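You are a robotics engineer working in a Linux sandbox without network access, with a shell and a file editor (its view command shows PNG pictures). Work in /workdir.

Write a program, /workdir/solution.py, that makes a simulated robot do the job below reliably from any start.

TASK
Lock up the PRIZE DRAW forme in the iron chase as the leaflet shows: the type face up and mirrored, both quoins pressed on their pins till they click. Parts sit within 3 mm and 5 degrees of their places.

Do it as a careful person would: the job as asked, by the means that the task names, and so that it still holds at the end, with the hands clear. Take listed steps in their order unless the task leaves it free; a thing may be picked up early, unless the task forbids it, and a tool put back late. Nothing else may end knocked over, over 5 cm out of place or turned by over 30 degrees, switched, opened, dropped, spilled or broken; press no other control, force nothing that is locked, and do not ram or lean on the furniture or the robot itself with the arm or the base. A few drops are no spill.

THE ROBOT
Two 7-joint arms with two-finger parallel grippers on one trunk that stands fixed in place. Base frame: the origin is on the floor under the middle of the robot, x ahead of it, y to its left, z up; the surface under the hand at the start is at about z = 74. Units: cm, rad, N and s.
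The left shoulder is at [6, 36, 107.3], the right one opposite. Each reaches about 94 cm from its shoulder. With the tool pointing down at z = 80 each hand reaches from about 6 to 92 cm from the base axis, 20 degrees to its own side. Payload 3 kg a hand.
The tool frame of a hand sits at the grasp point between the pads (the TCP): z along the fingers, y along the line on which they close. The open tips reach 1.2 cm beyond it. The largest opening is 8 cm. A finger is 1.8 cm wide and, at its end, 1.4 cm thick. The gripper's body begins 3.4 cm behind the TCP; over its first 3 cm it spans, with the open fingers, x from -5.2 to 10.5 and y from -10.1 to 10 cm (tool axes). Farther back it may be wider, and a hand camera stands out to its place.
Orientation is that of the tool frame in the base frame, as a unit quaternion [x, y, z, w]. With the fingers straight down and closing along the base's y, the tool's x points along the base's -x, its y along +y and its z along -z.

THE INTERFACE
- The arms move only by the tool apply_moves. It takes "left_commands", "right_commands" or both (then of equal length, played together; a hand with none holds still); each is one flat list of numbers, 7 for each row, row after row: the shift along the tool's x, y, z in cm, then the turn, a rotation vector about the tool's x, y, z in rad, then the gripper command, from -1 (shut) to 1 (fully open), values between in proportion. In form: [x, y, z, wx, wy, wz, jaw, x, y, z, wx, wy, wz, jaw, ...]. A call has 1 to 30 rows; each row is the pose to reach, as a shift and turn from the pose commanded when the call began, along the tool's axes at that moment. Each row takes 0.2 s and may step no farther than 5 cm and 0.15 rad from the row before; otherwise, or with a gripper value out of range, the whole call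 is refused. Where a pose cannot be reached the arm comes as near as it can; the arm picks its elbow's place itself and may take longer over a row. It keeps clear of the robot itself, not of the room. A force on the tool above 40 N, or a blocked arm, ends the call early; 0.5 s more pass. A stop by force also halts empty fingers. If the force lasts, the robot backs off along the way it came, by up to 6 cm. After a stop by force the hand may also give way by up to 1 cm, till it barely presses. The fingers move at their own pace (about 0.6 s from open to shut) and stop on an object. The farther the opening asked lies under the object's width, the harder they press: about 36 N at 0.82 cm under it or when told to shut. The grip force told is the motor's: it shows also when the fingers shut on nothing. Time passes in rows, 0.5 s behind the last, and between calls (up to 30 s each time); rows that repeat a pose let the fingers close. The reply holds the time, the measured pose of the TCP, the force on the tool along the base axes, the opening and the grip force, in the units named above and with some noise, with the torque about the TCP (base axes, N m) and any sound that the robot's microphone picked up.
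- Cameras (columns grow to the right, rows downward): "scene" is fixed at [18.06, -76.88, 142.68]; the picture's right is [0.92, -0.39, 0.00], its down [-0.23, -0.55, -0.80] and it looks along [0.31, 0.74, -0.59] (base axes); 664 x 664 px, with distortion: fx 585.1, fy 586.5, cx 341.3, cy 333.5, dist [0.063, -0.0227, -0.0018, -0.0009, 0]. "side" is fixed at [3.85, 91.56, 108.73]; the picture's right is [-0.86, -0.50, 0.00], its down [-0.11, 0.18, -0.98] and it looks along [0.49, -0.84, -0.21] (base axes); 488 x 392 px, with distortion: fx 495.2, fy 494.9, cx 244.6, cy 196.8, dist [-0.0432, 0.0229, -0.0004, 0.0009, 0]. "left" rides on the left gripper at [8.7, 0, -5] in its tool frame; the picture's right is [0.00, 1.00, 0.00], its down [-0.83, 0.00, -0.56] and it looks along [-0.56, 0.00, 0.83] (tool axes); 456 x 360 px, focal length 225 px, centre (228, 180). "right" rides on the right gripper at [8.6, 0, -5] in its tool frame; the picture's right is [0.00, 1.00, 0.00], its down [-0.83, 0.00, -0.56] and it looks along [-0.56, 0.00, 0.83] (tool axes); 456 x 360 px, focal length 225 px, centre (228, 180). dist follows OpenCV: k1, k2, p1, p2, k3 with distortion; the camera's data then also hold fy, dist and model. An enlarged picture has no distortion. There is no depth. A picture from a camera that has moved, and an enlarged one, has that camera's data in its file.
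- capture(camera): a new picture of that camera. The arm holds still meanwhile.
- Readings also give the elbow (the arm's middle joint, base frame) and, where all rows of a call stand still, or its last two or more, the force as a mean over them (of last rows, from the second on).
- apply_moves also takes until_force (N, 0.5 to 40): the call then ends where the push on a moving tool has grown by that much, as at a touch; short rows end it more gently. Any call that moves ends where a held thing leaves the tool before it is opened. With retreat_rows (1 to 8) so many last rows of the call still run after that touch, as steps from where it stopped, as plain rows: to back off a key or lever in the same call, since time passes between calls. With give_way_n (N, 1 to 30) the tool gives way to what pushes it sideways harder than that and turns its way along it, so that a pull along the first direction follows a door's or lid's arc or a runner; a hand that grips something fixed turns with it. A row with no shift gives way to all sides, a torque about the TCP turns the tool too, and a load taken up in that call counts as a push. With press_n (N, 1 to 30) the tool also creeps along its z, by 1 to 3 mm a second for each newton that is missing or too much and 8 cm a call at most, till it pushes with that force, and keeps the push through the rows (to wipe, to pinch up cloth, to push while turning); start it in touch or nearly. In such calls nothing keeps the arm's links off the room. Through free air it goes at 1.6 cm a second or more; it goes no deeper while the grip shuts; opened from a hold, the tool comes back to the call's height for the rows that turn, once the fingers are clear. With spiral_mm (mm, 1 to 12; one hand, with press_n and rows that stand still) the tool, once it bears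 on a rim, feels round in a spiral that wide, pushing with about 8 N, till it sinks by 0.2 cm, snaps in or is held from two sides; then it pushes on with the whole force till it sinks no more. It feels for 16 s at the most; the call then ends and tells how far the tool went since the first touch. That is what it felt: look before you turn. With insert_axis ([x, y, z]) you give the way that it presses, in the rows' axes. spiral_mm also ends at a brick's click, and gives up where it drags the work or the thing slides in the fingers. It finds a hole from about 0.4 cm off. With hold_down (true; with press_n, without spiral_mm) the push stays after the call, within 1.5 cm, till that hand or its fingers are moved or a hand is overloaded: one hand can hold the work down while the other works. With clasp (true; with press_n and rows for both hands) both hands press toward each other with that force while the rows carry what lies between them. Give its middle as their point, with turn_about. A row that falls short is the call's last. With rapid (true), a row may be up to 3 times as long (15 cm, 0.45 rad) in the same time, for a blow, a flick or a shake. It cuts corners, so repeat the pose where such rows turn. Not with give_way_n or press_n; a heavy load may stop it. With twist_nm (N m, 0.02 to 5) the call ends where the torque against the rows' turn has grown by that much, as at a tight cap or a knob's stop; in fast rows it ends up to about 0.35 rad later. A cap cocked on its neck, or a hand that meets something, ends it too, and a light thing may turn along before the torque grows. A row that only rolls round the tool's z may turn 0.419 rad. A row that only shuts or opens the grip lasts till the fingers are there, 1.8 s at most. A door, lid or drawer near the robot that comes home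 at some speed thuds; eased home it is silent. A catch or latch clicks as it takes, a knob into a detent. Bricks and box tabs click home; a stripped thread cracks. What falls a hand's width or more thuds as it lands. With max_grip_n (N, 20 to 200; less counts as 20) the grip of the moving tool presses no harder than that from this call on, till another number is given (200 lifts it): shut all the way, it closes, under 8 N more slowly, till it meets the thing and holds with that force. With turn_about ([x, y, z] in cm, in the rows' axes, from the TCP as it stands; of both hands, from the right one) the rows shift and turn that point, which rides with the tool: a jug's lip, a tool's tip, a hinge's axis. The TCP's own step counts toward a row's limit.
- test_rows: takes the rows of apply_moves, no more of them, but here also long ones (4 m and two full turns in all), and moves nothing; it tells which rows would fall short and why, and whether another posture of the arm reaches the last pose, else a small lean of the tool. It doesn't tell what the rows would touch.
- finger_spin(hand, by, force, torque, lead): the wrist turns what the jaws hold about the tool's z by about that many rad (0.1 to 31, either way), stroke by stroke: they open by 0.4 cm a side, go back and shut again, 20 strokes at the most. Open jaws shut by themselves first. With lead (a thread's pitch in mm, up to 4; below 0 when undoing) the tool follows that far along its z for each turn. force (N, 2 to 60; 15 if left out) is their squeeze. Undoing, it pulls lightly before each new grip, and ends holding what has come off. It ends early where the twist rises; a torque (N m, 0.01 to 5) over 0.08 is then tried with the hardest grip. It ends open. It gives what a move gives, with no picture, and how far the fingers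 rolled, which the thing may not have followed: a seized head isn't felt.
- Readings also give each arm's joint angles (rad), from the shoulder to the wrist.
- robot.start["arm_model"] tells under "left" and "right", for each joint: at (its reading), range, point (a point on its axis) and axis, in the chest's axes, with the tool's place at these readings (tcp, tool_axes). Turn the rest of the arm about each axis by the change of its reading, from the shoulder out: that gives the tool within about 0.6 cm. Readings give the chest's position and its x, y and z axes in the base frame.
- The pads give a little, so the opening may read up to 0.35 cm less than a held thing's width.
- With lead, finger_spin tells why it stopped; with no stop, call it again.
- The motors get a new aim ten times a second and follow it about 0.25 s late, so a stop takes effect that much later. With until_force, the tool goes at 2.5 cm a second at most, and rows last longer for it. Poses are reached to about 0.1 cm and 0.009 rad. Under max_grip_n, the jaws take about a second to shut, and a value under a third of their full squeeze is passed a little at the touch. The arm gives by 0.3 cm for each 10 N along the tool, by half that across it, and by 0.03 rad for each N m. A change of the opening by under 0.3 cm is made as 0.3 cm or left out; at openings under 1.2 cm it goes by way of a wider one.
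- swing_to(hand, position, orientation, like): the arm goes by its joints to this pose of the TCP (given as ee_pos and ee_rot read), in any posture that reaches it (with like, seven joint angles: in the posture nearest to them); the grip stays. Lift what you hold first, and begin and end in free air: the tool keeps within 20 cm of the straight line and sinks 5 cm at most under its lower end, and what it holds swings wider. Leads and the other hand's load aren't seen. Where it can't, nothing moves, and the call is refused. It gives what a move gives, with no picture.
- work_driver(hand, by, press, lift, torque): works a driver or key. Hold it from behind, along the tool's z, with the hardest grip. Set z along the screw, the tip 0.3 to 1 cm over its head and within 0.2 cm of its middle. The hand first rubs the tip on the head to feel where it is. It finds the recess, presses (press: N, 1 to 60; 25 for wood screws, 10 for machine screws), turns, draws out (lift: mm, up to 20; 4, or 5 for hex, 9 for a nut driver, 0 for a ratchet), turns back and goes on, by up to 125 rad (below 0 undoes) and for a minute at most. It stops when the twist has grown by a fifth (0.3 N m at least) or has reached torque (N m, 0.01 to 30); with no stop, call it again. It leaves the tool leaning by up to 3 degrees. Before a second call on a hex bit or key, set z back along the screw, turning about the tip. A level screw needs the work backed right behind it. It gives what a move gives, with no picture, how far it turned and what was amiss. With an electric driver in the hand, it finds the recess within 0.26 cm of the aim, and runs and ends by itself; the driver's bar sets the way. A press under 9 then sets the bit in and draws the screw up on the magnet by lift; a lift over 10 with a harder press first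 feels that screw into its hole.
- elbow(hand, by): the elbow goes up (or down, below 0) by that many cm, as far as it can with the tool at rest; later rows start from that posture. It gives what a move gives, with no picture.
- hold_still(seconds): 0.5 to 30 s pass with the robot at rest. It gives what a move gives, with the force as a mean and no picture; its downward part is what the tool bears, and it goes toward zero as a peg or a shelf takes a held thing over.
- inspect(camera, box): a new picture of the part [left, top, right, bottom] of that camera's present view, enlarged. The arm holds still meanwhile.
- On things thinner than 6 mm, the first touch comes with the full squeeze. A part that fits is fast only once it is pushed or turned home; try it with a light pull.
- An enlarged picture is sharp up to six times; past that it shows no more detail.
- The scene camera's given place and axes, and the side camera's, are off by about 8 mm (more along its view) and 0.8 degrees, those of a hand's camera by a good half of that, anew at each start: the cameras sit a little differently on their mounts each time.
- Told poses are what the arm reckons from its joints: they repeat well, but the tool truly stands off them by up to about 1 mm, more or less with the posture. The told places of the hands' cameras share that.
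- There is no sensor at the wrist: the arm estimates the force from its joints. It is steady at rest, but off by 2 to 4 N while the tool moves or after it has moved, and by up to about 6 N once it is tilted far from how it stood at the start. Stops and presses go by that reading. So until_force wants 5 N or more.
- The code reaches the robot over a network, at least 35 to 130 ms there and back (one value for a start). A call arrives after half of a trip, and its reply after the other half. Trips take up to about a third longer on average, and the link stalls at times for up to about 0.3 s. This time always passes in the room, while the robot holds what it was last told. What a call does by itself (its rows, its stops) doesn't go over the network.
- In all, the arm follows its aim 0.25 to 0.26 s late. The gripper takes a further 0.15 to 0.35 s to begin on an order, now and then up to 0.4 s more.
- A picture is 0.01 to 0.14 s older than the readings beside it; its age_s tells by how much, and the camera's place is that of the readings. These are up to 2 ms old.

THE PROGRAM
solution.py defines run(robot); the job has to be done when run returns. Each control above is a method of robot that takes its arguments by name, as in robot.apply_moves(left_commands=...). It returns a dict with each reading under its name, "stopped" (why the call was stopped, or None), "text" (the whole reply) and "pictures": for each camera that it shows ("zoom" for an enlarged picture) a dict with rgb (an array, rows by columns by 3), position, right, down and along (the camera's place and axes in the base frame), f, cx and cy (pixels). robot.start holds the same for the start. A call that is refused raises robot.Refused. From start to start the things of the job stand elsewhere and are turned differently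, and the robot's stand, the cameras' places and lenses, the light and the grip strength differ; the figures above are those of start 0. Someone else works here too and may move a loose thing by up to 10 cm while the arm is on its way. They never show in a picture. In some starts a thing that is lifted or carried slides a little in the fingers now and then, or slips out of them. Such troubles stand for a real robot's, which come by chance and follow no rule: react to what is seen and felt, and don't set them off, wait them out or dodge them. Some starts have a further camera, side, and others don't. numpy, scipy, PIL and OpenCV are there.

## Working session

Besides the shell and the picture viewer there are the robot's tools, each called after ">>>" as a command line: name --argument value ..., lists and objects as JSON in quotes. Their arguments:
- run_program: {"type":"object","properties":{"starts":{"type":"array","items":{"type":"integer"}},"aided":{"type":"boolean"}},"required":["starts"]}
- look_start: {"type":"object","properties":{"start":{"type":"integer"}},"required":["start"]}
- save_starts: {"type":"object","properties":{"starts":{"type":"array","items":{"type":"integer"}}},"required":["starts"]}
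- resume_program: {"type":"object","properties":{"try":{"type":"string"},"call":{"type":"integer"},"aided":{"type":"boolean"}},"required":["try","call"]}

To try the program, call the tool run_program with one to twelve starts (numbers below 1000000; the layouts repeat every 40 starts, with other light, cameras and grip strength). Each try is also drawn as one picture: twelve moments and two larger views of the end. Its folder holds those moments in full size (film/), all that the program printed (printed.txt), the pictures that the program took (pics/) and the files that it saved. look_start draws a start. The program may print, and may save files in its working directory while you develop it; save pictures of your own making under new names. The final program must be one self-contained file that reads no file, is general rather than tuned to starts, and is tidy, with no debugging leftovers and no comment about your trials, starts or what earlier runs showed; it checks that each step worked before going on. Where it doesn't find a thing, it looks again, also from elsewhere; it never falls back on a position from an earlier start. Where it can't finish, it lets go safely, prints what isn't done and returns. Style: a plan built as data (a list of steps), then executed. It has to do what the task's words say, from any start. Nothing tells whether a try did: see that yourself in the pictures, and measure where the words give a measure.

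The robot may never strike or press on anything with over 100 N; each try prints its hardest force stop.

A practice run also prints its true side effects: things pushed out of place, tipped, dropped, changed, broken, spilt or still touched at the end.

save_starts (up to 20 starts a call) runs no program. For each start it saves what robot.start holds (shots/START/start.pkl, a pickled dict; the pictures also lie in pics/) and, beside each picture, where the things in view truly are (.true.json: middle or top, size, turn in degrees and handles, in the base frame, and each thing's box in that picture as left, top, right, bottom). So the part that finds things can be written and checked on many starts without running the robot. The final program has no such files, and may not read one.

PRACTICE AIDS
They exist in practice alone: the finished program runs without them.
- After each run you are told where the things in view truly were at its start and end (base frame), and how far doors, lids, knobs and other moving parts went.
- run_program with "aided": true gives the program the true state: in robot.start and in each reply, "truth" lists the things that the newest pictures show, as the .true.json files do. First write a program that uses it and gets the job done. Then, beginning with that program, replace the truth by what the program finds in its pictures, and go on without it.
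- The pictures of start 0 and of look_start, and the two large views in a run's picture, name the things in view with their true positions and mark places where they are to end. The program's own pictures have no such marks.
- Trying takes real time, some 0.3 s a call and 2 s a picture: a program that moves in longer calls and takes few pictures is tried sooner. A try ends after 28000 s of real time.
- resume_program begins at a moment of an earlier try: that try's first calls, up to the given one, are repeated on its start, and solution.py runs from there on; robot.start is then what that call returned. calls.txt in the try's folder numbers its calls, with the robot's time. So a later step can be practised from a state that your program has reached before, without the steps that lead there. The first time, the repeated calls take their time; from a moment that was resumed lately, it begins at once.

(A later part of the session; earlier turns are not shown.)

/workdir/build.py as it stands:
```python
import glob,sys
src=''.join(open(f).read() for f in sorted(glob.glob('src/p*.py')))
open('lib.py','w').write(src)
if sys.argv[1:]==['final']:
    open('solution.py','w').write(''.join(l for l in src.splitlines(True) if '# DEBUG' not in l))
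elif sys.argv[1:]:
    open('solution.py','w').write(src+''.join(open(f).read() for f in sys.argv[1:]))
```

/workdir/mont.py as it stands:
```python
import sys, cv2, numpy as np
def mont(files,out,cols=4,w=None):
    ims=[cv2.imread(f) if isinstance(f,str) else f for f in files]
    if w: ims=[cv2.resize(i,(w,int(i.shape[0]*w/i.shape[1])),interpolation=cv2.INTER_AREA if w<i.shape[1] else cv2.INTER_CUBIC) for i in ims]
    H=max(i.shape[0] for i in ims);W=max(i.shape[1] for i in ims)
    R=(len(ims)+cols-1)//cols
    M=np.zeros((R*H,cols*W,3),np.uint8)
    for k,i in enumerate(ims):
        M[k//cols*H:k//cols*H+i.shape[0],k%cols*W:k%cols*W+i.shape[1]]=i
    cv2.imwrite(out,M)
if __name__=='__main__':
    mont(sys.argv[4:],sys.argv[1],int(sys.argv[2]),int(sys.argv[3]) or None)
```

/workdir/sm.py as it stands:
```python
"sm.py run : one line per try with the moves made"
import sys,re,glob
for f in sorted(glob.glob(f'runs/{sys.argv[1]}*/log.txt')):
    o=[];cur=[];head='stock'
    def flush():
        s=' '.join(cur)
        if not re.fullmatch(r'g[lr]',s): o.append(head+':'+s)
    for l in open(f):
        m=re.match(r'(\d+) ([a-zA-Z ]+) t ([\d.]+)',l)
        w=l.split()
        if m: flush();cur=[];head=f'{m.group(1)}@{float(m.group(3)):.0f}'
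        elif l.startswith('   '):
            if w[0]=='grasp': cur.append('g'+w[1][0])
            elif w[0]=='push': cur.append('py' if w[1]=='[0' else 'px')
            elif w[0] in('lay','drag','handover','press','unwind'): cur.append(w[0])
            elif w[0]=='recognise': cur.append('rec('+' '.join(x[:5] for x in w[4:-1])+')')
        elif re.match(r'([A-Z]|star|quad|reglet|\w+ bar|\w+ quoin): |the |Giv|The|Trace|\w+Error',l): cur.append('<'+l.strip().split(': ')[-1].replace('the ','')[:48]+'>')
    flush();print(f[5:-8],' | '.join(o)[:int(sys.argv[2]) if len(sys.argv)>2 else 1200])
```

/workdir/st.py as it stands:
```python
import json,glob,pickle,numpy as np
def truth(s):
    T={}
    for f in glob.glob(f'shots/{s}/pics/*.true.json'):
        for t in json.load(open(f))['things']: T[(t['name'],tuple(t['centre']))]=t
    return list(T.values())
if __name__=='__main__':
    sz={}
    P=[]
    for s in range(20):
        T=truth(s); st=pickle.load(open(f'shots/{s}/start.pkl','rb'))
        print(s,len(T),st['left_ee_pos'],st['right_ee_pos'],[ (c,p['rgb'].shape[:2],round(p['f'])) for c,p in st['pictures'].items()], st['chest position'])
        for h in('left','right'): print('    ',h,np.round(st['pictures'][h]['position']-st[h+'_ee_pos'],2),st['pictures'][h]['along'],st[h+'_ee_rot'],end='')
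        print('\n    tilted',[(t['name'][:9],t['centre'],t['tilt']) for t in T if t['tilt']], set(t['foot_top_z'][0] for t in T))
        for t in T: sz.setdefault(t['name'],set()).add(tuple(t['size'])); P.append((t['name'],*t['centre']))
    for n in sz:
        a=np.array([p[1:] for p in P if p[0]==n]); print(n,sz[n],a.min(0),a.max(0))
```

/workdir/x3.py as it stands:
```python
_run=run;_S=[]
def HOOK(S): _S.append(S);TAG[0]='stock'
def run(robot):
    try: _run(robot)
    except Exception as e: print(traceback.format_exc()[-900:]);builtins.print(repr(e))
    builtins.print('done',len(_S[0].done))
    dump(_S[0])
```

```bash
cd /workdir && sed -n 1760,2093p solution.py
```

```text
        before, earlier = part.pose, part.views
        view = hand.view(where(part.pose), part.shape.radius + 2)
        self.bench.refit(part, [view])
        if part.score < (LIKELY if part.off(before) < 0.6 else SURE):
            self.lose(part, 'is not where it was')
        steeper = max(part.pose, before, key=slope)
        views = [view, *earlier] if part.off(before) < 0.6 + (slope(steeper) > 0.01) else [view]
        if slope(steeper) > 0.01 and len(views) > 1:  # one view alone tells little of a lean
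            part.pose = steeper
            self.bench.refit(part, views)
        part.views = views[-5:]
        if not part.is_gauged and self.bench.second_guess(part, views):
            self.bench.admit(part)
            raise Setback(f'a closer look shows how the {part.kind} truly lies')

    def pick(self, grasp):
        hand, part = self.use(grasp.hand), grasp.part
        self.planner.tried[manner(hand, grasp.grip)] += 0.7
        self.planner.tried[lie(part.pose)] += 0.7
        self.travel(hand, grasp.tool @ shift(-HOVER * Z), grasp.opening)
        self.confirm(hand, part)
        found = self.planner.approach(hand, part, grasp.grip)
        if not found:
            raise Setback(f'there is no room for the fingers at the {part.kind}')
        grasp = found[1]
        if abs(grasp.opening - hand.jaws) > 0.1:
            hand.set_jaws(grasp.opening)
        if hand.descend(grasp.tool @ shift(-2.5 * Z), grasp.tool) > 0.25:
            self.lose(part, 'or something next to it was in the way')
        if not hand.shuts_on(width_in(grasp.grip, part.shape)):
            self.lose(part, 'is not square between the fingers')
        self.bench.loose.remove(part)
        hand.hold(part, grasp.grip)
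        lifted = shift(LIFT * Z) @ hand.aim
        hand.move(lifted, shift(self.bench.inward(where(part.pose))) @ lifted, pace=1.5)

    def check_load(self, hand):
        """See how the part sits in the fingers now. Gives the view."""
        part, view, fits = hand.load, hand.view(), []
        if hand.opening < width_in(hand.grip, part.shape) - 0.6:
            raise Setback(f'the {part.kind} has slipped out')
        for x, z, pitch in itertools.product((0, -0.6, 0.6), (0, 0.5), (0, -0.2, 0.2)):
            guess = view.tool @ shift([x, 0, z]) @ turn(pitch * Y) @ hand.grip
            fits.append(fit(part.shape, guess, [view], (0.3, 0.03, 0.2, 0.003, 0.1, 0.003), frame=view.tool))
            if fits[0][0] > SURE:
                break
        score, pose = max(fits, key=lambda each: each[0] + 0.15 * (each is fits[0]))
        if score > LIKELY / 2:
            hand.grip = inverse(view.tool) @ pose
        part.pose = view.tool @ hand.grip
        return view

    def let_go(self, hand, play=RELEASE):
        part, hand.load = hand.load, None
        part.pose, part.score = levelled(hand.pose @ hand.grip), 0
        self.bench.settle(part)
        self.bench.loose.append(part)
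        hand.move(between(hand.aim, hand.pose, 1.2))
        hand.set_jaws(width_in(hand.grip, part.shape) + play)
        hand.move(shift(LIFT * Z) @ hand.aim, pace=1.5)

    def put_in(self, hand, step):
        """Bring the held part down in the chase."""
        def course():
            found = Landing(self.planner, part, step)(hand, hand.grip)
            if not found:
                raise Setback(f'the {step.kind} cannot go in as it is held')
            return found[1]

        def sole(tool):
            return sole_height(inverse(self.bench.chase) @ tool @ hand.grip, part.shape)

        part = hand.load
        self.travel(hand, shift((LIFT - FLOOR_THICKNESS - sole(course()[0])) * Z) @ course()[0])
        view = self.check_load(hand)
        self.bench.follow_chase(view, where(part.pose) - 3 * Z, [part.box.grown(0.1)], trust=0.45)
        entry, *slides = course()
        if length(turn_between(hand.aim, entry)) > 1:
            raise Setback(f'the {step.kind} has to go in the other way round')
        if hand.descend(moved_to(entry, [*entry[:2, 3], hand.aim[2, 3] - 0.3]), entry, pace=0.35) > 0.2:
            raise Setback(f'the {step.kind} came down on something')
        for pose in slides:
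            hand.creep(pose, pace=0.2)
        if step.on_pin:
            along = self.bench.chase[:3, :3] @ np.cross(Z, step.thrust)
            for by in (0.25, -0.25, 0.5, -0.5, None):
                if sole(hand.pose) < sole(slides[-1]) + 0.17:
                    break
                if by is None or sole(hand.pose) > PIN_HEIGHT + 0.3:
                    raise Setback(f'the {step.kind} does not find its pin')
                hand.creep(slides[-2], shift(by * along) @ slides[-2], shift(by * along) @ slides[-1], pace=0.2)
        self.let_go(hand)

    def lay_down(self, hand, spots):
        """Lay the held part on one of the spots. Tells whether there was a way to."""
        found = self.planner.laying(hand.load, spots, hand, hand.grip)
        if found:
            held = found[1] @ hand.grip
            self.planner.tried[lie(held)] += 0.3
            self.travel(hand, shift(LIFT * Z) @ found[1])
            self.check_load(hand)
            hand.descend(shift(1.5 * Z) @ held @ inverse(hand.grip), held @ inverse(hand.grip), pace=0.35)
            self.let_go(hand, 3 * RELEASE)
        return bool(found)

    def hand_over(self, giver, step):
        """Pass the held bar to the other hand, so that it is held with its top to the palm."""
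        def plan():
            found = self.planner.handover(Landing(self.planner, part, step), giver, giver.grip)
            if not found:
                raise Setback(f'the {part.kind} cannot be passed on as it is held')
            return found[1]

        taker, part = self.other(giver), giver.load
        self.travel(giver, plan()[0])
        self.check_load(giver)
        grip = plan()[1]
        tool, width = part.pose @ inverse(grip), width_in(grip, part.shape)
        try:
            self.travel(taker, tool @ shift(5 * X - 8 * Z), width + 2.5)
            taker.move(tool @ shift(-4 * Z), pace=1.5)
            if taker.descend(tool) > 0.25 or not taker.shuts_on(width):
                raise Setback(f'the {taker.name} hand missed the {part.kind}')
            taker.hold(part, grip)
            giver.load = None
        finally:
            free, self.hand = (giver, taker) if taker.load else (taker, giver)
            free.set_jaws(WIDE_OPEN / 2 + width)
            free.move(free.aim @ shift(-4 * Z), free.aim @ shift(5 * X - 8 * Z), pace=1.5)
            self.park(free)

    def deliver(self, hand, step):
        """Take the held part into the chase, or else one move nearer to that."""
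        planner, part = self.planner, hand.load
        if part.kind == step.kind and self.counts[step]['carries'] < 3:
            self.counts[step]['carries'] += 1
            landing = Landing(planner, part, step)
            if landing(hand, hand.grip):
                return self.put_in(hand, step)
            if part.shape.is_bar and planner.handover(landing, hand, hand.grip):
                return self.hand_over(hand, step)
            if self.lay_down(hand, planner.stages(part, step)):
                return None
        return self.put_by(hand)

    def put_by(self, hand):
        """Lay the held part on any free spot, if possible face up."""
        for attitude in (0 * X, *PI / 2 * np.array([X, -X, Y, -Y]), PI * X):
            if self.lay_down(hand, self.planner.spots(hand.load, turn(attitude))):
                return
        raise Setback(f'there is nowhere to lay the {hand.load.kind} down')

    def fetch(self, parts, step):
        """Take up one of the parts, with the grip that leads to the chase by the shortest way."""
        for ways in itertools.zip_longest(*[self.planner.grasps(part, step) for part in parts]):
            if any(ways):
                self.counts[step]['carries'] = self.counts[step]['clicks'] = 0
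                return self.pick(min(filter(None, ways), key=FIRST)[1])
        self.counts[step]['misses'] += 1
        if self.counts[step]['misses'] % 4 == 1:
            self.lose(parts[0], 'cannot be taken as it seems to lie')
        return self.drag(parts[0], self.planner.way_out(parts[0]))

    def drag(self, part, stroke):
        """Move the part with the fingertips on its top, where they have no room beside it."""
        found = self.planner.touch(part, stroke)
        if not found:
            raise Setback(f'no hand gets at the {part.kind}')
        hand, tool = found
        self.travel(self.use(hand), shift(3 * Z) @ tool, 0)
        hand.descend(shift(-0.5 * Z) @ tool, pace=0.3)
        part.pose, part.score = shift(stroke) @ part.pose, 0
        hand.move(hand.aim, pause=3, press_n=6)
        hand.move(shift(stroke) @ hand.aim, pace=0.3, press_n=6)
        hand.move(shift(3 * Z) @ hand.aim, pace=1.0)

    def push(self, part, step, way):
        stroke = self.lag(part, step, way) * self.bench.chase[:3, :3] @ way
        found = self.planner.push(part, step, way)
        if not found:
            self.drag(part, stroke + OVERSHOOT * unit(stroke))
            return
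        hand, opening, start, end = found
        self.travel(self.use(hand), shift(3.5 * Z) @ start, opening)
        part.score = 0
        if hand.descend(start) > 0.2:
            raise Setback('the fingers came down on something')
        hand.creep(end, pace=0.2)
        part.pose = shift(stroke) @ part.pose
        back = shift(-0.55 * unit(stroke)) @ end
        hand.move(back, pace=0.2, pause=1)
        hand.move(shift(LIFT * Z) @ back, pace=1.5)

    def press(self, part, force):
        """Press a quoin home with the shut fingers."""
        found = self.planner.touch(part)
        if not found:
            raise Setback(f'no hand gets at the {part.kind}')
        hand, tool = found
        self.travel(self.use(hand), shift(3 * Z) @ tool, 0)
        part.score = 0
        hand.descend(shift(-1.0 * Z) @ tool, pace=0.3)
        hand.move(shift(-2.0 * Z) @ hand.aim, pace=0.1, until_force=force, pause=2)
        hand.move(shift(3 * Z) @ tool, pace=1.0)

    def check(self, part):
        """Look at a part that has just been handled."""
        bench, point = self.bench, where(part.pose)
        is_inside = (abs(carry(inverse(bench.chase), point)) < INNER)[:2].all()
        middle, span = (0.3 * point + 0.7 * where(bench.chase), 11.5) if is_inside else (point, part.shape.radius + 3)
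        view = self.look(middle, span)
        if not view:
            self.lose(part, 'is out of sight')
        if is_inside:
            bench.follow_chase(view, point)
            for other in bench.forme:
                bench.is_there(other, [view])
        bench.refit(part, [view], FINE if is_inside else COARSE)
        if part.score < (LIKELY / 2 if is_inside else LIKELY):
            self.lose(part, 'is not where it was put')

    def lag(self, part, step, way):
        """How far the part's hindmost corner is from where it belongs, in this direction of the chase."""
        corners = carry(inverse(self.bench.chase) @ part.pose, CORNERS * part.shape.half)
        return (step.place - way * part.shape.half) @ way - (corners @ way).min()

    def is_near(self, part, step):
        """Does the part lie on the chase's floor, so that pushes bring it to its place?"""
        place = self.bench.chase @ shift(step.place)
        x, y, z = carry(inverse(place), where(part.pose))
        is_square = min(length(turn_between(place, part.pose @ twin)) for twin in part.shape.twins) < 0.25
        if step.on_pin:
            return is_square and math.hypot(x, y) < 0.4 and z < PIN_HEIGHT
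        is_down = z < 0.15 and slope(part.pose) < 0.03
        return is_square and is_down and -0.3 < x < (SLACK if step.spans_chase else 3) and -3 < y < 0.3

    def seat(self, part, step):
        """Push or press a part that lies near its place; if it needs no more of that, the step is done."""
        count = self.counts[step]
        if step.on_pin and not count['clicks']:
            count['presses'] += 1
            force = (None, 28, 33, 36)[count['presses'] % 4]
            return self.press(part, force) if force else self.fetch([part], step)
        for name, way in () if step.on_pin else (('head', Y), ('left', -X))[:2 - step.spans_chase]:
            if self.lag(part, step, way) > min(0.18 + 0.05 * count[name], SLACK):
                count[name] += 1
                return self.push(part, step, way) if count[name] % 6 else self.fetch([part], step)
        self.bench.loose.remove(part)
        self.bench.forme.append(part)
        self.done[step] = part
        self.planner.tried.clear()
        return self.audit() if step.on_pin or step.spans_chase else None

    def audit(self):
        """Look over the whole forme. A step whose part has left its place has to be done again."""
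        bench = self.bench
        views = list(filter(None, [self.look(carry(bench.chase, x * X), 10, 22, 0.0) for x in (-7, 7)]))
        for view in views:
            bench.follow_chase(view, where(bench.chase))
        for step, part in list(self.done.items()) if views else ():
            is_there = bench.is_there(part, best_views(views, where(part.pose))) and self.is_near(part, step)
            if not is_there or max(self.lag(part, step, way) for way in (Y, -X)) > SLACK + 0.1:
                print(f'the {part.kind} has left its place')
                part.score = 0
                bench.forme.remove(self.done.pop(step))
                bench.loose.append(part)

    def advance(self, step):
        """Make the one move that the step needs next."""
        bench = self.bench
        parts = [part for part in bench.loose if part.kind == step.kind]
        if self.hand.load:
            self.deliver(self.use(self.hand), step)
        elif unseen := [part for part in bench.loose if not part.score]:
            self.check(unseen[0])
        elif self.last_seen is not None or not parts:
            point, self.last_seen = self.last_seen, None
            self.hunt(point)
        elif self.counts[step]['tries'] > 10 * (1 + self.counts[step]['audits']):
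            self.counts[step]['audits'] += 1
            self.audit()
        elif inside := [part for part in parts if self.is_near(part, step)]:
            self.seat(inside[0], step)
        else:
            self.fetch(parts, step)

    def recover(self):
        """Get the hand clear after a setback."""
        hand = self.hand
        if hand.load:
            hand.set_jaws(0)
            if hand.opening < 0.6:
                self.last_seen, hand.load = where(hand.pose @ hand.grip), None
        hand.move(shift(np.clip(self.bench.stone[2, 3] + 7.5 - hand.aim[2, 3], 0, 7) * Z) @ hand.aim, pace=1.5)

    def carry_out(self, plan):
        while step := next((step for step in plan if step not in self.done), None):
            self.counts[step]['tries'] += 1
            if self.counts[step]['tries'] > TRIES:
                raise Setback(f'the {step.kind} does not go into its place')
            try:
                self.advance(step)
            except (Setback, self.robot.Refused) as setback:
                print(f'{step.kind}: {setback}')
                with contextlib.suppress(Setback, self.robot.Refused):
                    self.recover()
            for hand in self.hands:
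                self.counts[step]['clicks'] += hand.clicks
                hand.clicks = 0

    def withdraw(self):
        """Lay down what is still held, and take the hands clear."""
        for hand in sorted(self.hands, key=lambda hand: bool(hand.load)):
            with contextlib.suppress(Setback, self.robot.Refused):
                if hand.load:
                    self.put_by(hand)
            with contextlib.suppress(Setback, self.robot.Refused):
                if hand.load:
                    hand.creep(moved_to(hand.aim, [*hand.aim[:2, 3], TABLE_HEIGHT]))
                    self.let_go(hand)
                self.park(hand)


def run(robot):
    compositor = Compositor(robot)
    try:
        compositor.take_stock()
        compositor.carry_out(PLAN)
    except (Setback, robot.Refused) as setback:
        print(f'Giving up: {setback}.')
    finally:
        compositor.withdraw()
        left = [step.kind for step in PLAN if step not in compositor.done]
        print('Not in place: ' + ', '.join(left) + '.' if left else 'The forme is locked up.')
```

```bash
cd /workdir && awk '$2>175 && $2<345' runs/040_start36/calls.txt | awk '{printf "%s:%s:%s ", $1,$2,substr($4,1,3)}'; echo; ls runs/040_start36/pics | grep png | sed -n 38,85p | tr '\n' ' '
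```

```text
111:175.6:app 112:177.7:app 113:180.9:app 114:182.3:app 115:183.4:app 116:185.1:app 117:185.2:ins 118:189.8:app 119:192.1:app 120:192.2:ins 121:195.4:app 122:197.5:app 123:198.9:app 124:200.1:app 125:200.2:ins 126:203.0:app 127:203.8:app 128:205.1:app 129:205.9:app 130:206.0:ins 131:208.8:app 132:209.5:app 133:210.7:app 134:211.5:app 135:211.6:ins 136:214.6:app 137:215.4:app 138:216.5:app 139:220.0:app 140:220.1:ins 141:223.3:app 142:224.1:app 143:225.2:app 144:226.4:app 145:227.6:app 146:227.7:ins 147:232.2:app 148:232.2:ins 149:235.3:app 150:236.9:app 151:238.3:app 152:239.1:app 153:239.8:app 154:241.5:app 155:241.5:ins 156:241.6:ins 157:244.8:app 158:244.8:ins 159:247.7:app 160:247.8:ins 161:252.6:app 162:252.6:ins 163:258.1:app 164:262.5:app 165:262.5:ins 166:265.8:app 167:267.5:app 168:268.9:app 169:272.2:app 170:272.3:ins 171:275.2:app 172:276.0:app 173:277.1:app 174:278.0:app 175:278.0:ins 176:281.0:app 177:281.8:app 178:283.0:app 179:283.8:app 180:283.9:ins 181:286.8:app 182:287.5:app 183:288.7:app 184:292.2:app 185:292.3:ins 186:295.5:app 187:296.2:app 188:297.2:app 189:298.4:app 190:299.6:elb 191:301.2:app 192:301.3:ins 193:302.8:app 194:302.8:ins 195:304.2:app 196:304.3:ins 197:309.6:app 198:312.7:app 199:312.8:ins 200:315.8:app 201:317.5:app 202:318.9:app 203:322.1:app 204:322.2:ins 205:324.8:app 206:326.1:app 207:326.9:app 208:328.1:app 209:329.2:app 210:330.5:app 211:330.5:ins 212:335.3:app 213:338.6:app 214:338.7:ins 215:342.2:app 216:343.9:app 
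069_zoom.png 073_zoom.png 075_zoom.png 078_zoom.png 082_zoom.png 084_zoom.png 090_zoom.png 100_zoom.png 108_zoom.png 110_zoom.png 112_zoom.png 116_zoom.png 122_zoom.png 130_zoom.png 138_zoom.png 142_zoom.png 147_zoom.png 153_zoom.png 158_zoom.png 164_zoom.png 171_zoom.png 173_zoom.png 181_zoom.png 182_zoom.png 184_zoom.png 186_zoom.png 189_zoom.png 192_zoom.png 198_zoom.png 203_zoom.png 209_zoom.png 214_zoom.png 222_zoom.png 224_zoom.png 226_zoom.png 229_zoom.png 235_zoom.png 242_zoom.png 246_zoom.png 251_zoom.png 259_zoom.png 261_zoom.png 267_zoom.png 274_zoom.png 283_zoom.png 285_zoom.png 290_zoom.png 298_zoom.png 
```

```bash
cd /workdir && python - <<'E'
from PIL import Image, ImageDraw
ids=[130,138,142,147,153,158,164,171,173,192,198,203]
ims=[Image.open(f'runs/040_start36/pics/{i:03d}_zoom.png').convert('RGB') for i in ids]
w,h=420,332
M=Image.new('RGB',(w*4,h*3))
for k,(i,im) in enumerate(zip(ids,ims)):
    im=im.resize((w,h)); ImageDraw.Draw(im).text((4,4),str(i),fill=(255,255,0)); M.paste(im,(k%4*w,k//4*h))
M.save('m36.png')
E
python build.py dbg.py x3.py; cat dbg.py | head -80; cat s2.sh; cat lg.py
```

```text
import pickle,time,traceback
np.set_printoptions(suppress=True,linewidth=170,precision=2)
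REC=[];TAG=['']
_view=Hand.view;_vinit=View.__init__
def vinit(self,picture,tool,opening,mount,tint):
    _vinit(self,picture,tool,opening,mount,tint);self.n=len(REC)
    REC.append(dict(pic=picture,tool=tool,opening=opening,tag=TAG[0]))
def view(self,*a,**k):
    v=_view(self,*a,**k);REC[-1].update(hand=self.name,time=self.reply['time']);return v
View.__init__=vinit;Hand.view=view
def state(S):
    B=S.bench
    return dict(chase=B.chase,stone=B.stone,leaflet=B.leaflet,loose=[(p.kind,p.pose,p.score) for p in B.loose],forme=[(p.kind,p.pose,p.score) for p in B.forme])
def dump(S,**k):
    pickle.dump(dict(rec=REC,log=LOG,snap=SNAP,cal={h.name:(h.mount,h.tint) for h in S.hands},state=state(S),**k),open('R.pkl','wb'))
LOG=[]
_read=Hand.read
def read(self,reply):
    _read(self,reply);n=self.name
    LOG.append(dict(hand=n,pose=self.pose,q=np.array(reply[n+'_joint angles']),elbow=np.array(reply[n+'_elbow']),time=reply['time'],f=np.array(reply[n+'_ft_force']),w=self.opening,g=reply[n+'_gripper_force'],stopped=reply['stopped'],text=reply['text'],tag=TAG[0]))
Hand.read=read
_move=Hand.move
def move(self,*a,**k):
    try: return _move(self,*a,**k)
    finally: LOG[-1].update(aim=self.aim,goal=a[-1],kw=k)
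Hand.move=move
SNAP={}
def snap(S): SNAP[TAG[0]]=dict(state(S),time=max(h.reply['time'] for h in S.hands),hand=S.hand.name,aims={h.name:(h.aim,h.jaws) for h in S.hands})
import builtins,sys
_LOGF=open('log.txt','w')
def _fmt(a):
    if isinstance(a,(float,np.floating)): return '%.3g'%a if abs(a)<10 else '%.1f'%a
    if isinstance(a,(list,tuple)): return '['+' '.join(map(_fmt,a))+']'
    if isinstance(a,np.ndarray): return '['+' '.join('%g'%(round(float(x),2)+0) for x in a.ravel())+']'
    return str(a)
def print(*a): builtins.print(*map(_fmt,a),file=_LOGF,flush=True)
def begin(S,st):
    i=str(PLAN.index(st))
    if S.hand.reply['time']>3200: raise SystemError('time cap')
    if TAG[0]!=i: TAG[0]=i;snap(S);print(i,st.kind,'t',S.hand.reply['time'],'pic',len(REC))
python sm.py $1 4000 | python -c "
import sys,re
for l in sys.stdin:
    p=l.strip().split(' | ')
    print(' | '.join(x for x in p if not re.fullmatch(r'\d+@\d+:g[lr]( p[xy]| drag| press){0,2}',x))[:${2:-900}])"
grep -h "mount\|^scores" runs/$1_*/log.txt | awk '{printf "%s ", ($1=="mount")?$4:"("$2" "$3")"}'; echo
"lg.py run_start [first step [last step]] : log without repeats"
import sys,re,glob
for f in sorted(glob.glob(f'runs/{sys.argv[1]}/log.txt')):
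    a=int(sys.argv[2]) if len(sys.argv)>2 else -1;b=int(sys.argv[3]) if len(sys.argv)>3 else 99
    cur=-1;seen={};out=f+' '
    for l in open(f):
        m=re.match(r'(\d+) [a-zA-Z ]+ t ',l)
        if m: cur=int(m.group(1));seen={}
        seen[l]=seen.get(l,0)+1
        if a<=cur<=b and seen[l]<3: out+=('\n' if m else ' | ')+l.strip()
    print(out[:int(sys.argv[4]) if len(sys.argv)>4 else 12000])
```

View /workdir/m36.png

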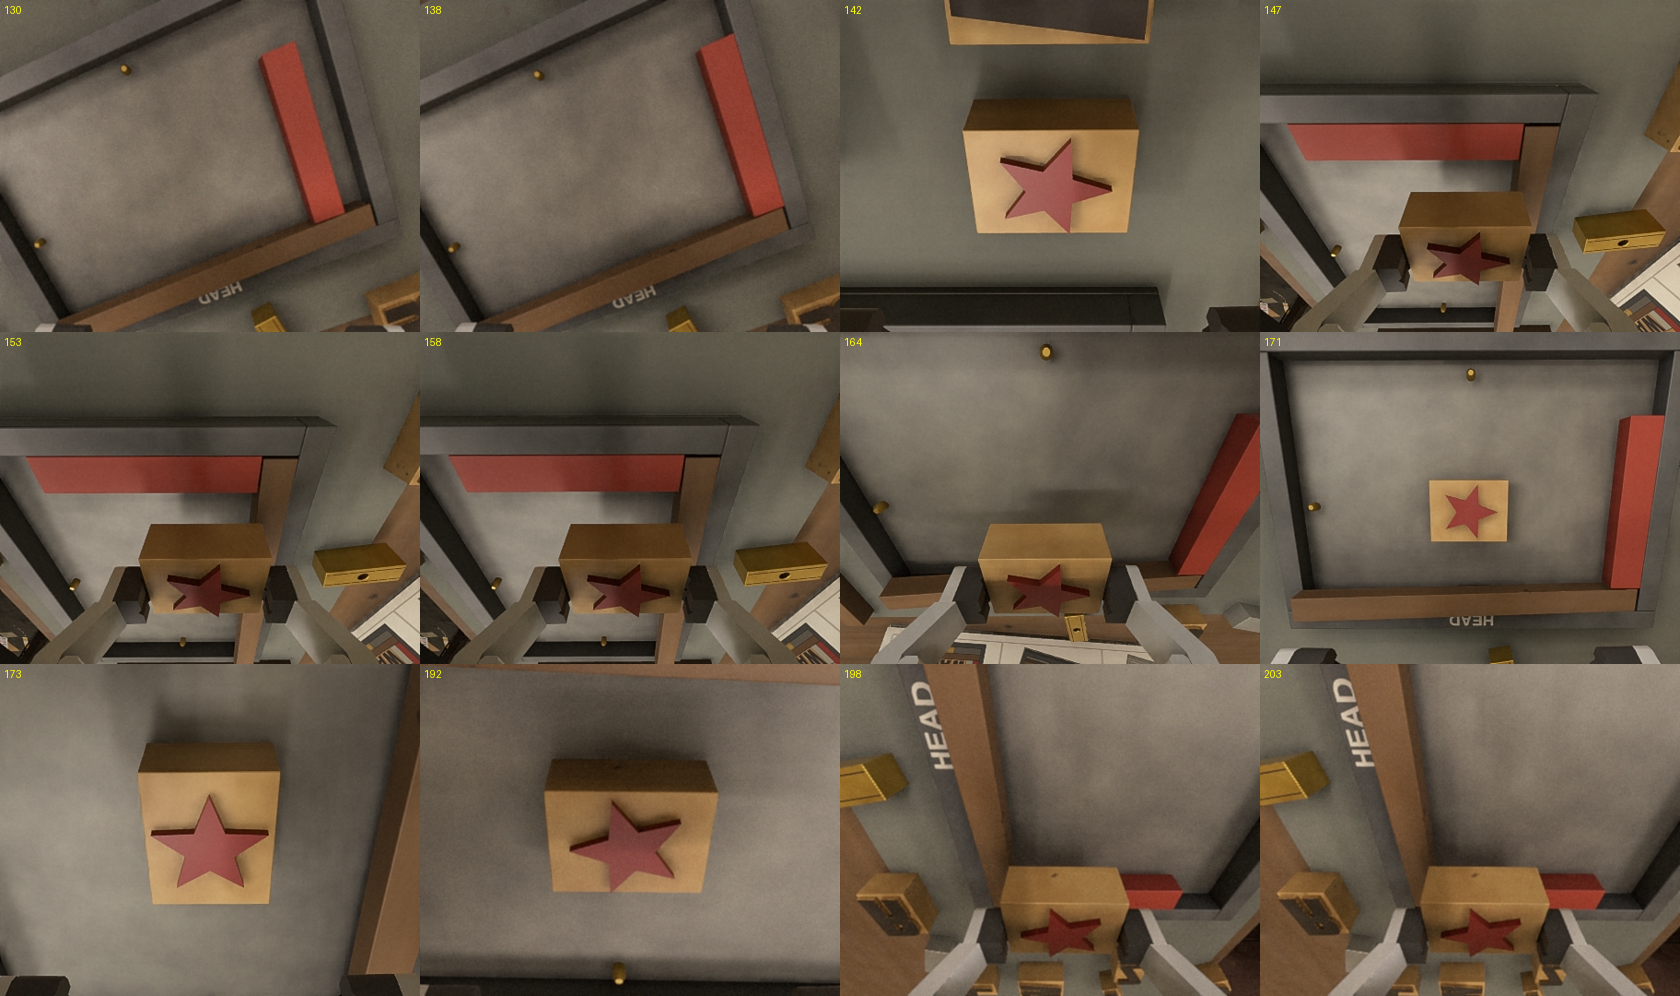

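>>> run_program --starts '[36]'

```text
start 36: the program ran to its end; ended at 862 s after 485 calls; force stops 0; side effects: none; picture: runs/041_start36/film.png
truly, at the start (base frame, cm): letter p block middle [68.1, 31.5, 76.4], turned -90.0 degrees; letter r block middle [71.1, 17.0, 76.4], turned 2.0 degrees; letter i block middle [51.5, 33.6, 76.4], turned -158.0 degrees; letter z block middle [51.1, 26.5, 76.4], turned 5.0 degrees; letter e block middle [41.4, 8.8, 76.4], turned 165.0 degrees; star ornament middle [60.3, 24.5, 76.4], turned -90.0 degrees; letter d block middle [45.0, 44.2, 76.0], turned 160.0 degrees; letter r block middle [41.5, 31.2, 76.4], turned 123.0 degrees; letter a block middle [57.9, 44.3, 76.0], turned 114.0 degrees; letter w block middle [60.3, 31.5, 76.4], turned -90.0 degrees; metal quad middle [70.9, 25.9, 76.0], turned 162.0 degrees; long furniture bar middle [58.2, -15.5, 76.0], turned 0.0 degrees; long furniture bar middle [58.2, -20.3, 76.0], turned 0.0 degrees; thin reglet middle [60.7, -24.9, 76.0], turned 0.0 degrees; short furniture bar middle [70.5, -32.6, 76.0], turned -142.0 degrees; short furniture bar middle [38.2, -32.3, 75.0], turned 10.0 degrees
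truly, at the end (base frame, cm): letter p block middle [59.2, -2.3, 76.8], turned -90.0 degrees; letter r block middle [59.2, 0.9, 76.8], turned -90.0 degrees; letter i block middle [59.2, 3.4, 76.8], turned -90.0 degrees; letter z block middle [59.2, 5.8, 76.8], turned -90.0 degrees; letter e block middle [59.2, 8.6, 76.8], turned -90.0 degrees; star ornament middle [59.2, 11.9, 76.8], turned -90.0 degrees; letter d block middle [52.9, -2.1, 76.8], turned -90.0 degrees; letter r block middle [52.9, 1.3, 76.8], turned -90.0 degrees; letter a block middle [52.9, 4.8, 76.8], turned -90.0 degrees; letter w block middle [52.9, 9.1, 76.8], turned -90.0 degrees; metal quad middle [52.9, 12.8, 76.4], turned 90.0 degrees; long furniture bar middle [62.6, 4.1, 76.4], turned 90.0 degrees; long furniture bar middle [49.5, 4.1, 76.4], turned 90.0 degrees; thin reglet middle [56.1, 5.0, 76.4], turned 90.0 degrees; short furniture bar middle [56.0, 15.0, 76.4], turned -90.0 degrees; short furniture bar middle [56.1, -4.9, 76.4], turned -90.0 degrees
done 18
```

```bash
cd /workdir && cp final_v9.py solution.py; mkdir -p keep/36 && cp -r runs/040_start36/pics/* keep/36/ ; python lg.py 041_start36 0 2 2500; python - <<'E'
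from PIL import Image, ImageDraw
ids=[90,100,108,110,112,122]
ims=[Image.open(f'keep/36/{i:03d}_zoom.png').convert('RGB') for i in ids]
w,h=600,474
M=Image.new('RGB',(w*3,h*2))
for k,(i,im) in enumerate(zip(ids,ims)):
    im=im.resize((w,h)); ImageDraw.Draw(im).text((4,4),str(i),fill=(255,255,0)); M.paste(im,(k%3*w,k//3*h))
M.save('m36.png')
E
cat kp.py; cat t32.py
```

```text
runs/041_start36/log.txt 
0 long bar t 116.8 pic 38 | grasp right [-4.78 0 0.79] lean 0 open 3.39 | hover 0.94 [0.12 0 0] 0 | rival 0.818 | width -0.06 | in hand 0.56 0.56 [-0.14 0 0.02] [-0.03] | chase 0.73 [0.03 0.16 0] 0.0063 | landing [-0.23 -1.8 0.18] | chase 0.84 [0.03 -0.1 0] 0.0003 | seen 0.9 0 | lag [2.05 0.04] | push [0 1 0] right 0 [-1.79 3.1 1.6] -0 | chase 0.81 [0.02 -0.06 0] -0.002 | seen 0.89 0 | lag [0.12 0.11] | chase 0.89 [-0.02 0.09 0] 0.0002 | chase 0.87 [-0.01 0.04 0] 0.0001 | audit 0.107
1 short bar t 159.4 pic 44 | grasp right [0 0 0.79] lean 0 open 3.81 | hover 0.97 [-0.01 -0.17 0] 0 | rival 0.313 | width -0.07 | in hand 0.74 0.74 [-0.12 -0.01 0.04] [-0.01] | chase 0.8 [0 -0.16 0] 0.0025 | landing [1.8 0.16 0.18] | chase 0.82 [0.09 0.03 0] -0.0036 | seen 0.95 0 | lag [0.43 1.85] | push [0 1 0] right 0 [-10.48 -6.77 1.6] -0 | chase 0.78 [-0.07 -0.13 0] -0.0054 | seen 0.92 0 | lag [0.05 1.82] | push [-1 0 0] right 0 [-6.82 1 1.6] -0 | chase 0.78 [0.02 0.19 0] 0.0044 | seen 0.93 0 | lag [0.09 0.02]
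2 star t 211.5 pic 49 | grasp left [0 0 1.41] lean 0 open 6.78 | hover 0.89 [0.07 -0.01 -0.04] 0 | rival 0.547 | width -0.1 | in hand 0.79 0.79 [0.06 -0.01 0.29] [-0.03] | chase 0.89 [-0.06 -0.14 0] -0.0002 | landing [-0.16 0.16 0.18] | chase 0.85 [0 0.07 0] -0.0002 | seen 0.9 0 | lag [0.06 0.05]
from dv import *
import json
def kept(s,n=None):
    "views of a final run; the hand is told from the camera's place in the pad views"
    st=pickle.load(open(f'shots/{s}/start.pkl','rb'))
    rig={h:inverse(cam_of(st['pictures'][h]))@tool_of(st,h) for h in('left','right')}
    P=[]
    for f in sorted(glob.glob(f'keep/{s}/*zoom.png'),key=lambda f:int(f.split('/')[-1].split('_')[0]))[:n]:
        p=json.load(open(f[:-3]+'json'));p['rgb']=cv2.imread(f)[...,::-1].copy();p['call']=int(f.split('/')[-1].split('_')[0]);P.append(p)
    def mk(p,h,mount=np.eye(4),tint=None,opening=8):
        v=View(p,cam_of(p)@rig[h],opening,mount,tint);v.rgb=p['rgb'];v.hand=h;v.call=p['call'];return v
    return P,mk,rig
from kp import *
import lib
def cal(s,verbose=True):
    P,mk,rig=kept(s,60)
    turns=[turn(Z*(a-PI/2)) for a in np.arange(-0.5,0.51,0.035)]
    sc,C=find(CHASE,[mk(P[0],'left')],np.array([57,6,75.6]),turns,16,(1,1,1,1e-4,1e-4,.3));print(s,'first',round(sc,2),where(C))
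    pr=[i for i in range(1,25) if length(np.subtract(P[i]['position'],P[i+1]['position']))<.3 and P[i+1]['f']>240 and P[i]['f']<P[i+1]['f']+100]
    f0=P[pr[0]+1]['f'];G={'left':[i for i in pr if abs(P[i+1]['f']-f0)<2.5][:5]};G['right']=[i for i in pr if i not in G['left']]
    out={}
    for h in G:
        pv=[mk(P[i+1],h) for i in G[h]];cv=[mk(P[i],h) for i in G[h]]
        ok,m,C=find_mount(pv,cv,C);[v.adjust(m,None) for v in pv+cv];print(' ',h,len(pv),ok,'mount',where(m),turn_between(np.eye(4),m),'chase',where(C),round(heading(C[:3,1]),4),'pads',np.round([borne_out(PADS,v.tool,v) for v in pv],2),'ch',np.round([borne_out(CHASE,C,v) for v in cv],2))
        floor=carry(C,0.6*skin(INNER+0.01,3));tint=np.median(tones(np.vstack([v.sample(v.project(floor)[None])[0] for v in cv])),0)[1:]
        out[h]=(m,tint,C,pv,cv)
    return P,mk,out
if __name__=='__main__':
    for s in (29,30,31,33,32): P,mk,out=cal(s)
    mont([draw(v,[(PADS,v.tool)],1) for h in out for v in out[h][3][:1]]+[draw(v,[(CHASE,out[h][2])],1) for h in out for v in out[h][4][:2]],'m32.png',3)
```

View /workdir/m36.png

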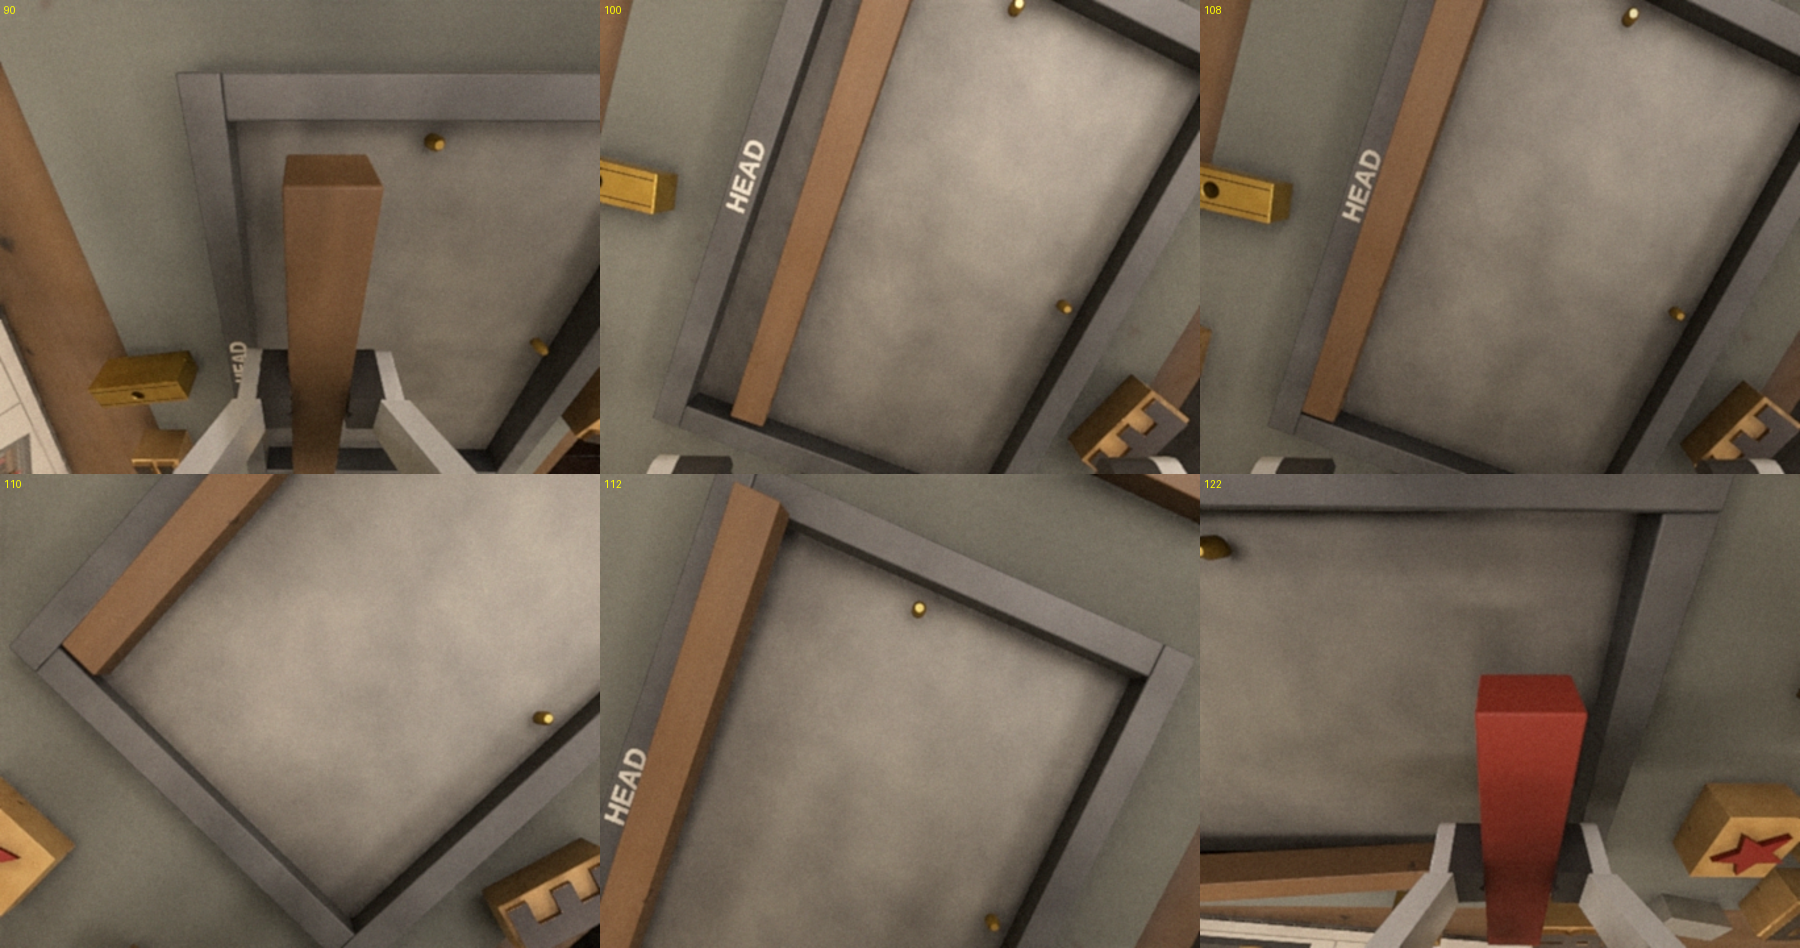

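>>> save_starts --starts '[36]'

```text
shots/36: start.pkl, pics/000_scene.true.json, pics/000_right.true.json, pics/000_left.true.json, pics/000_side.true.json
```

```bash
cd /workdir && cat dv.py; cat x3.py | head -120; ls runs | grep -E "^03[6-8]|^041" | tr '\n' ' '; ls runs/036_start32
```

```text
import os
os.environ['OMP_NUM_THREADS']='1';os.environ['OPENBLAS_NUM_THREADS']='1'
from lib import *
import pickle,time,glob,sys,re
from mont import mont
from st import truth
np.set_printoptions(suppress=True,linewidth=170,precision=3)
def tool_of(r,h): return shift(r[h+'_ee_pos'])@turn(Rotation.from_quat(r[h+'_ee_rot']).as_rotvec())
def cam_of(p): return shift(p['position'])@turn(Rotation.from_matrix(np.array([p['right'],p['down'],p['along']],float).T).as_rotvec())
def views_of(path):
    V=[]
    st=pickle.load(open('shots/%s/start.pkl'%re.search(r'start(\d+)',path).group(1),'rb'))
    rig={h:inverse(cam_of(st['pictures'][h]))@tool_of(st,h) for h in('left','right')}
    for d in pickle.load(open(path,'rb')):
        v=View(d['pic'],cam_of(d['pic'])@rig[d['hand']],d['read'][d['hand']+'_width'],np.eye(4),(0,0.1));v.hand=d['hand'];v.tag=d['tag'];v.rgb=d['pic']['rgb'];V.append(v)
    return V
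def draw(v,items,k=2,crop=None):
    im=cv2.resize(v.rgb[...,::-1],None,fx=k,fy=k,interpolation=cv2.INTER_CUBIC)
    for it in items:
        sh,T=it[:2]
        w=sh.edge_weights(carry(inverse(T),v.eye))
        for u in (v.project(carry(T,sh.edges[w>0,:3]))+.5)*k-.5:
            if abs(u).max()<1e4: cv2.circle(im,tuple(np.rint(u).astype(int)),1,(0,255,0),-1)
        if len(it)>2: cv2.putText(im,it[2],tuple((np.clip(v.project(where(T)),-1e3,1e3)*k).astype(int)),0,.5,(255,255,0),1)
    if crop is not None:
        u=(v.project(crop[0])+.5)*k;r=int(crop[1]/v.pixel_size(crop[0])*k)
        im=cv2.resize(cv2.getRectSubPix(im,(2*r,2*r),tuple(map(float,u))),(330,330),interpolation=cv2.INTER_AREA)
    return im
NAMES={'star ornament':'star','metal quad':'quad','long furniture bar':'long bar','short furniture bar':'short bar','thin reglet':'reglet',**{f'letter {c.lower()} block':c for c in 'PRIZEDAW'}}
S12=[1,3,5,7,9,10,11,12,13,14,15,16]
CH={0:(50,4),1:(50,4),7:(50,4),11:(50,4),3:(55,14),5:(55,4),9:(60,4),16:(60,4),10:(60,14),14:(60,14),12:(65,4),13:(65,4),15:(70,9)}
def true_chase(s): return shift([*CH[s],75.6])@turn(-Z*PI/2)
def load(s):
    C,m=pickle.load(open('cal.pkl','rb'))[s]
    V=views_of(f'runs/009_start{s}/D.pkl' if s else 'runs/005_start0/D.pkl')
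    P=carry(C,[(x,y,0) for x in range(-9,10,2) for y in range(-5,6,2)])
    for h in m:
        vs=[v for v in V if v.hand==h]
        if not vs: continue
        t=np.median(np.vstack([tones(v.sample(v.project(P)[None])[0])[v.shows(P)] for v in vs]),0)[1:]
        for v in vs: v.adjust(m[h],t)
    return C,V
def true_parts(s):
    return [(NAMES[t['name']],shift(t['centre'])@turn(Z*np.radians(t['yaw'])),t['tilt']) for t in truth(s)]
def rec(path,recal=False):
    R=pickle.load(open(glob.glob(f'runs/{path}/R.pkl')[-1],'rb'));V=[]
    for n,d in enumerate(R['rec']):
        v=View(d['pic'],d['tool'],d['opening'],*R['cal'][d['hand']]);v.hand=d['hand'];v.tag=d['tag'];v.rgb=d['pic']['rgb'];v.n=n;v.time=d['time'];v.d=d;V.append(v)
    B=bench_of(R['state'])
    if recal:
        for h in('left','right'):
            pr=[(b,a) for a,b in zip(V,V[1:]) if a.hand==b.hand==h and a.tag=='stock' and length(a.eye-b.eye)<.3 and b.focal>300]
            for v in sum(pr,()): v.adjust(np.eye(4),None)
            m,B.chase,ok=find_mount(*map(list,zip(*pr)),B.chase);print(path,h,len(pr),ok,where(B.chase))
            for v in V:
                if v.hand==h: v.adjust(m,R['cal'][h][1])
    return V,B,R
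def bench_of(st):
    B=Bench();B.chase,B.stone,B.leaflet=st['chase'],st['stone'],st['leaflet']
    B.loose=[Part(*p) for p in st['loose']];B.forme=[Part(*p) for p in st['forme']];return B
_run=run;_S=[]
def HOOK(S): _S.append(S);TAG[0]='stock'
def run(robot):
    try: _run(robot)
    except Exception as e: print(traceback.format_exc()[-900:]);builtins.print(repr(e))
    builtins.print('done',len(_S[0].done))
    dump(_S[0])
036_start216 036_start305 036_start311 036_start32 036_start340 037_start207 037_start230 037_start232 037_start233 037_start346 038_start402 038_start403 038_start408 038_start410 038_start413 041_start36 calls.txt
film
film.png
log.txt
pics
printed.txt
solution.py
```

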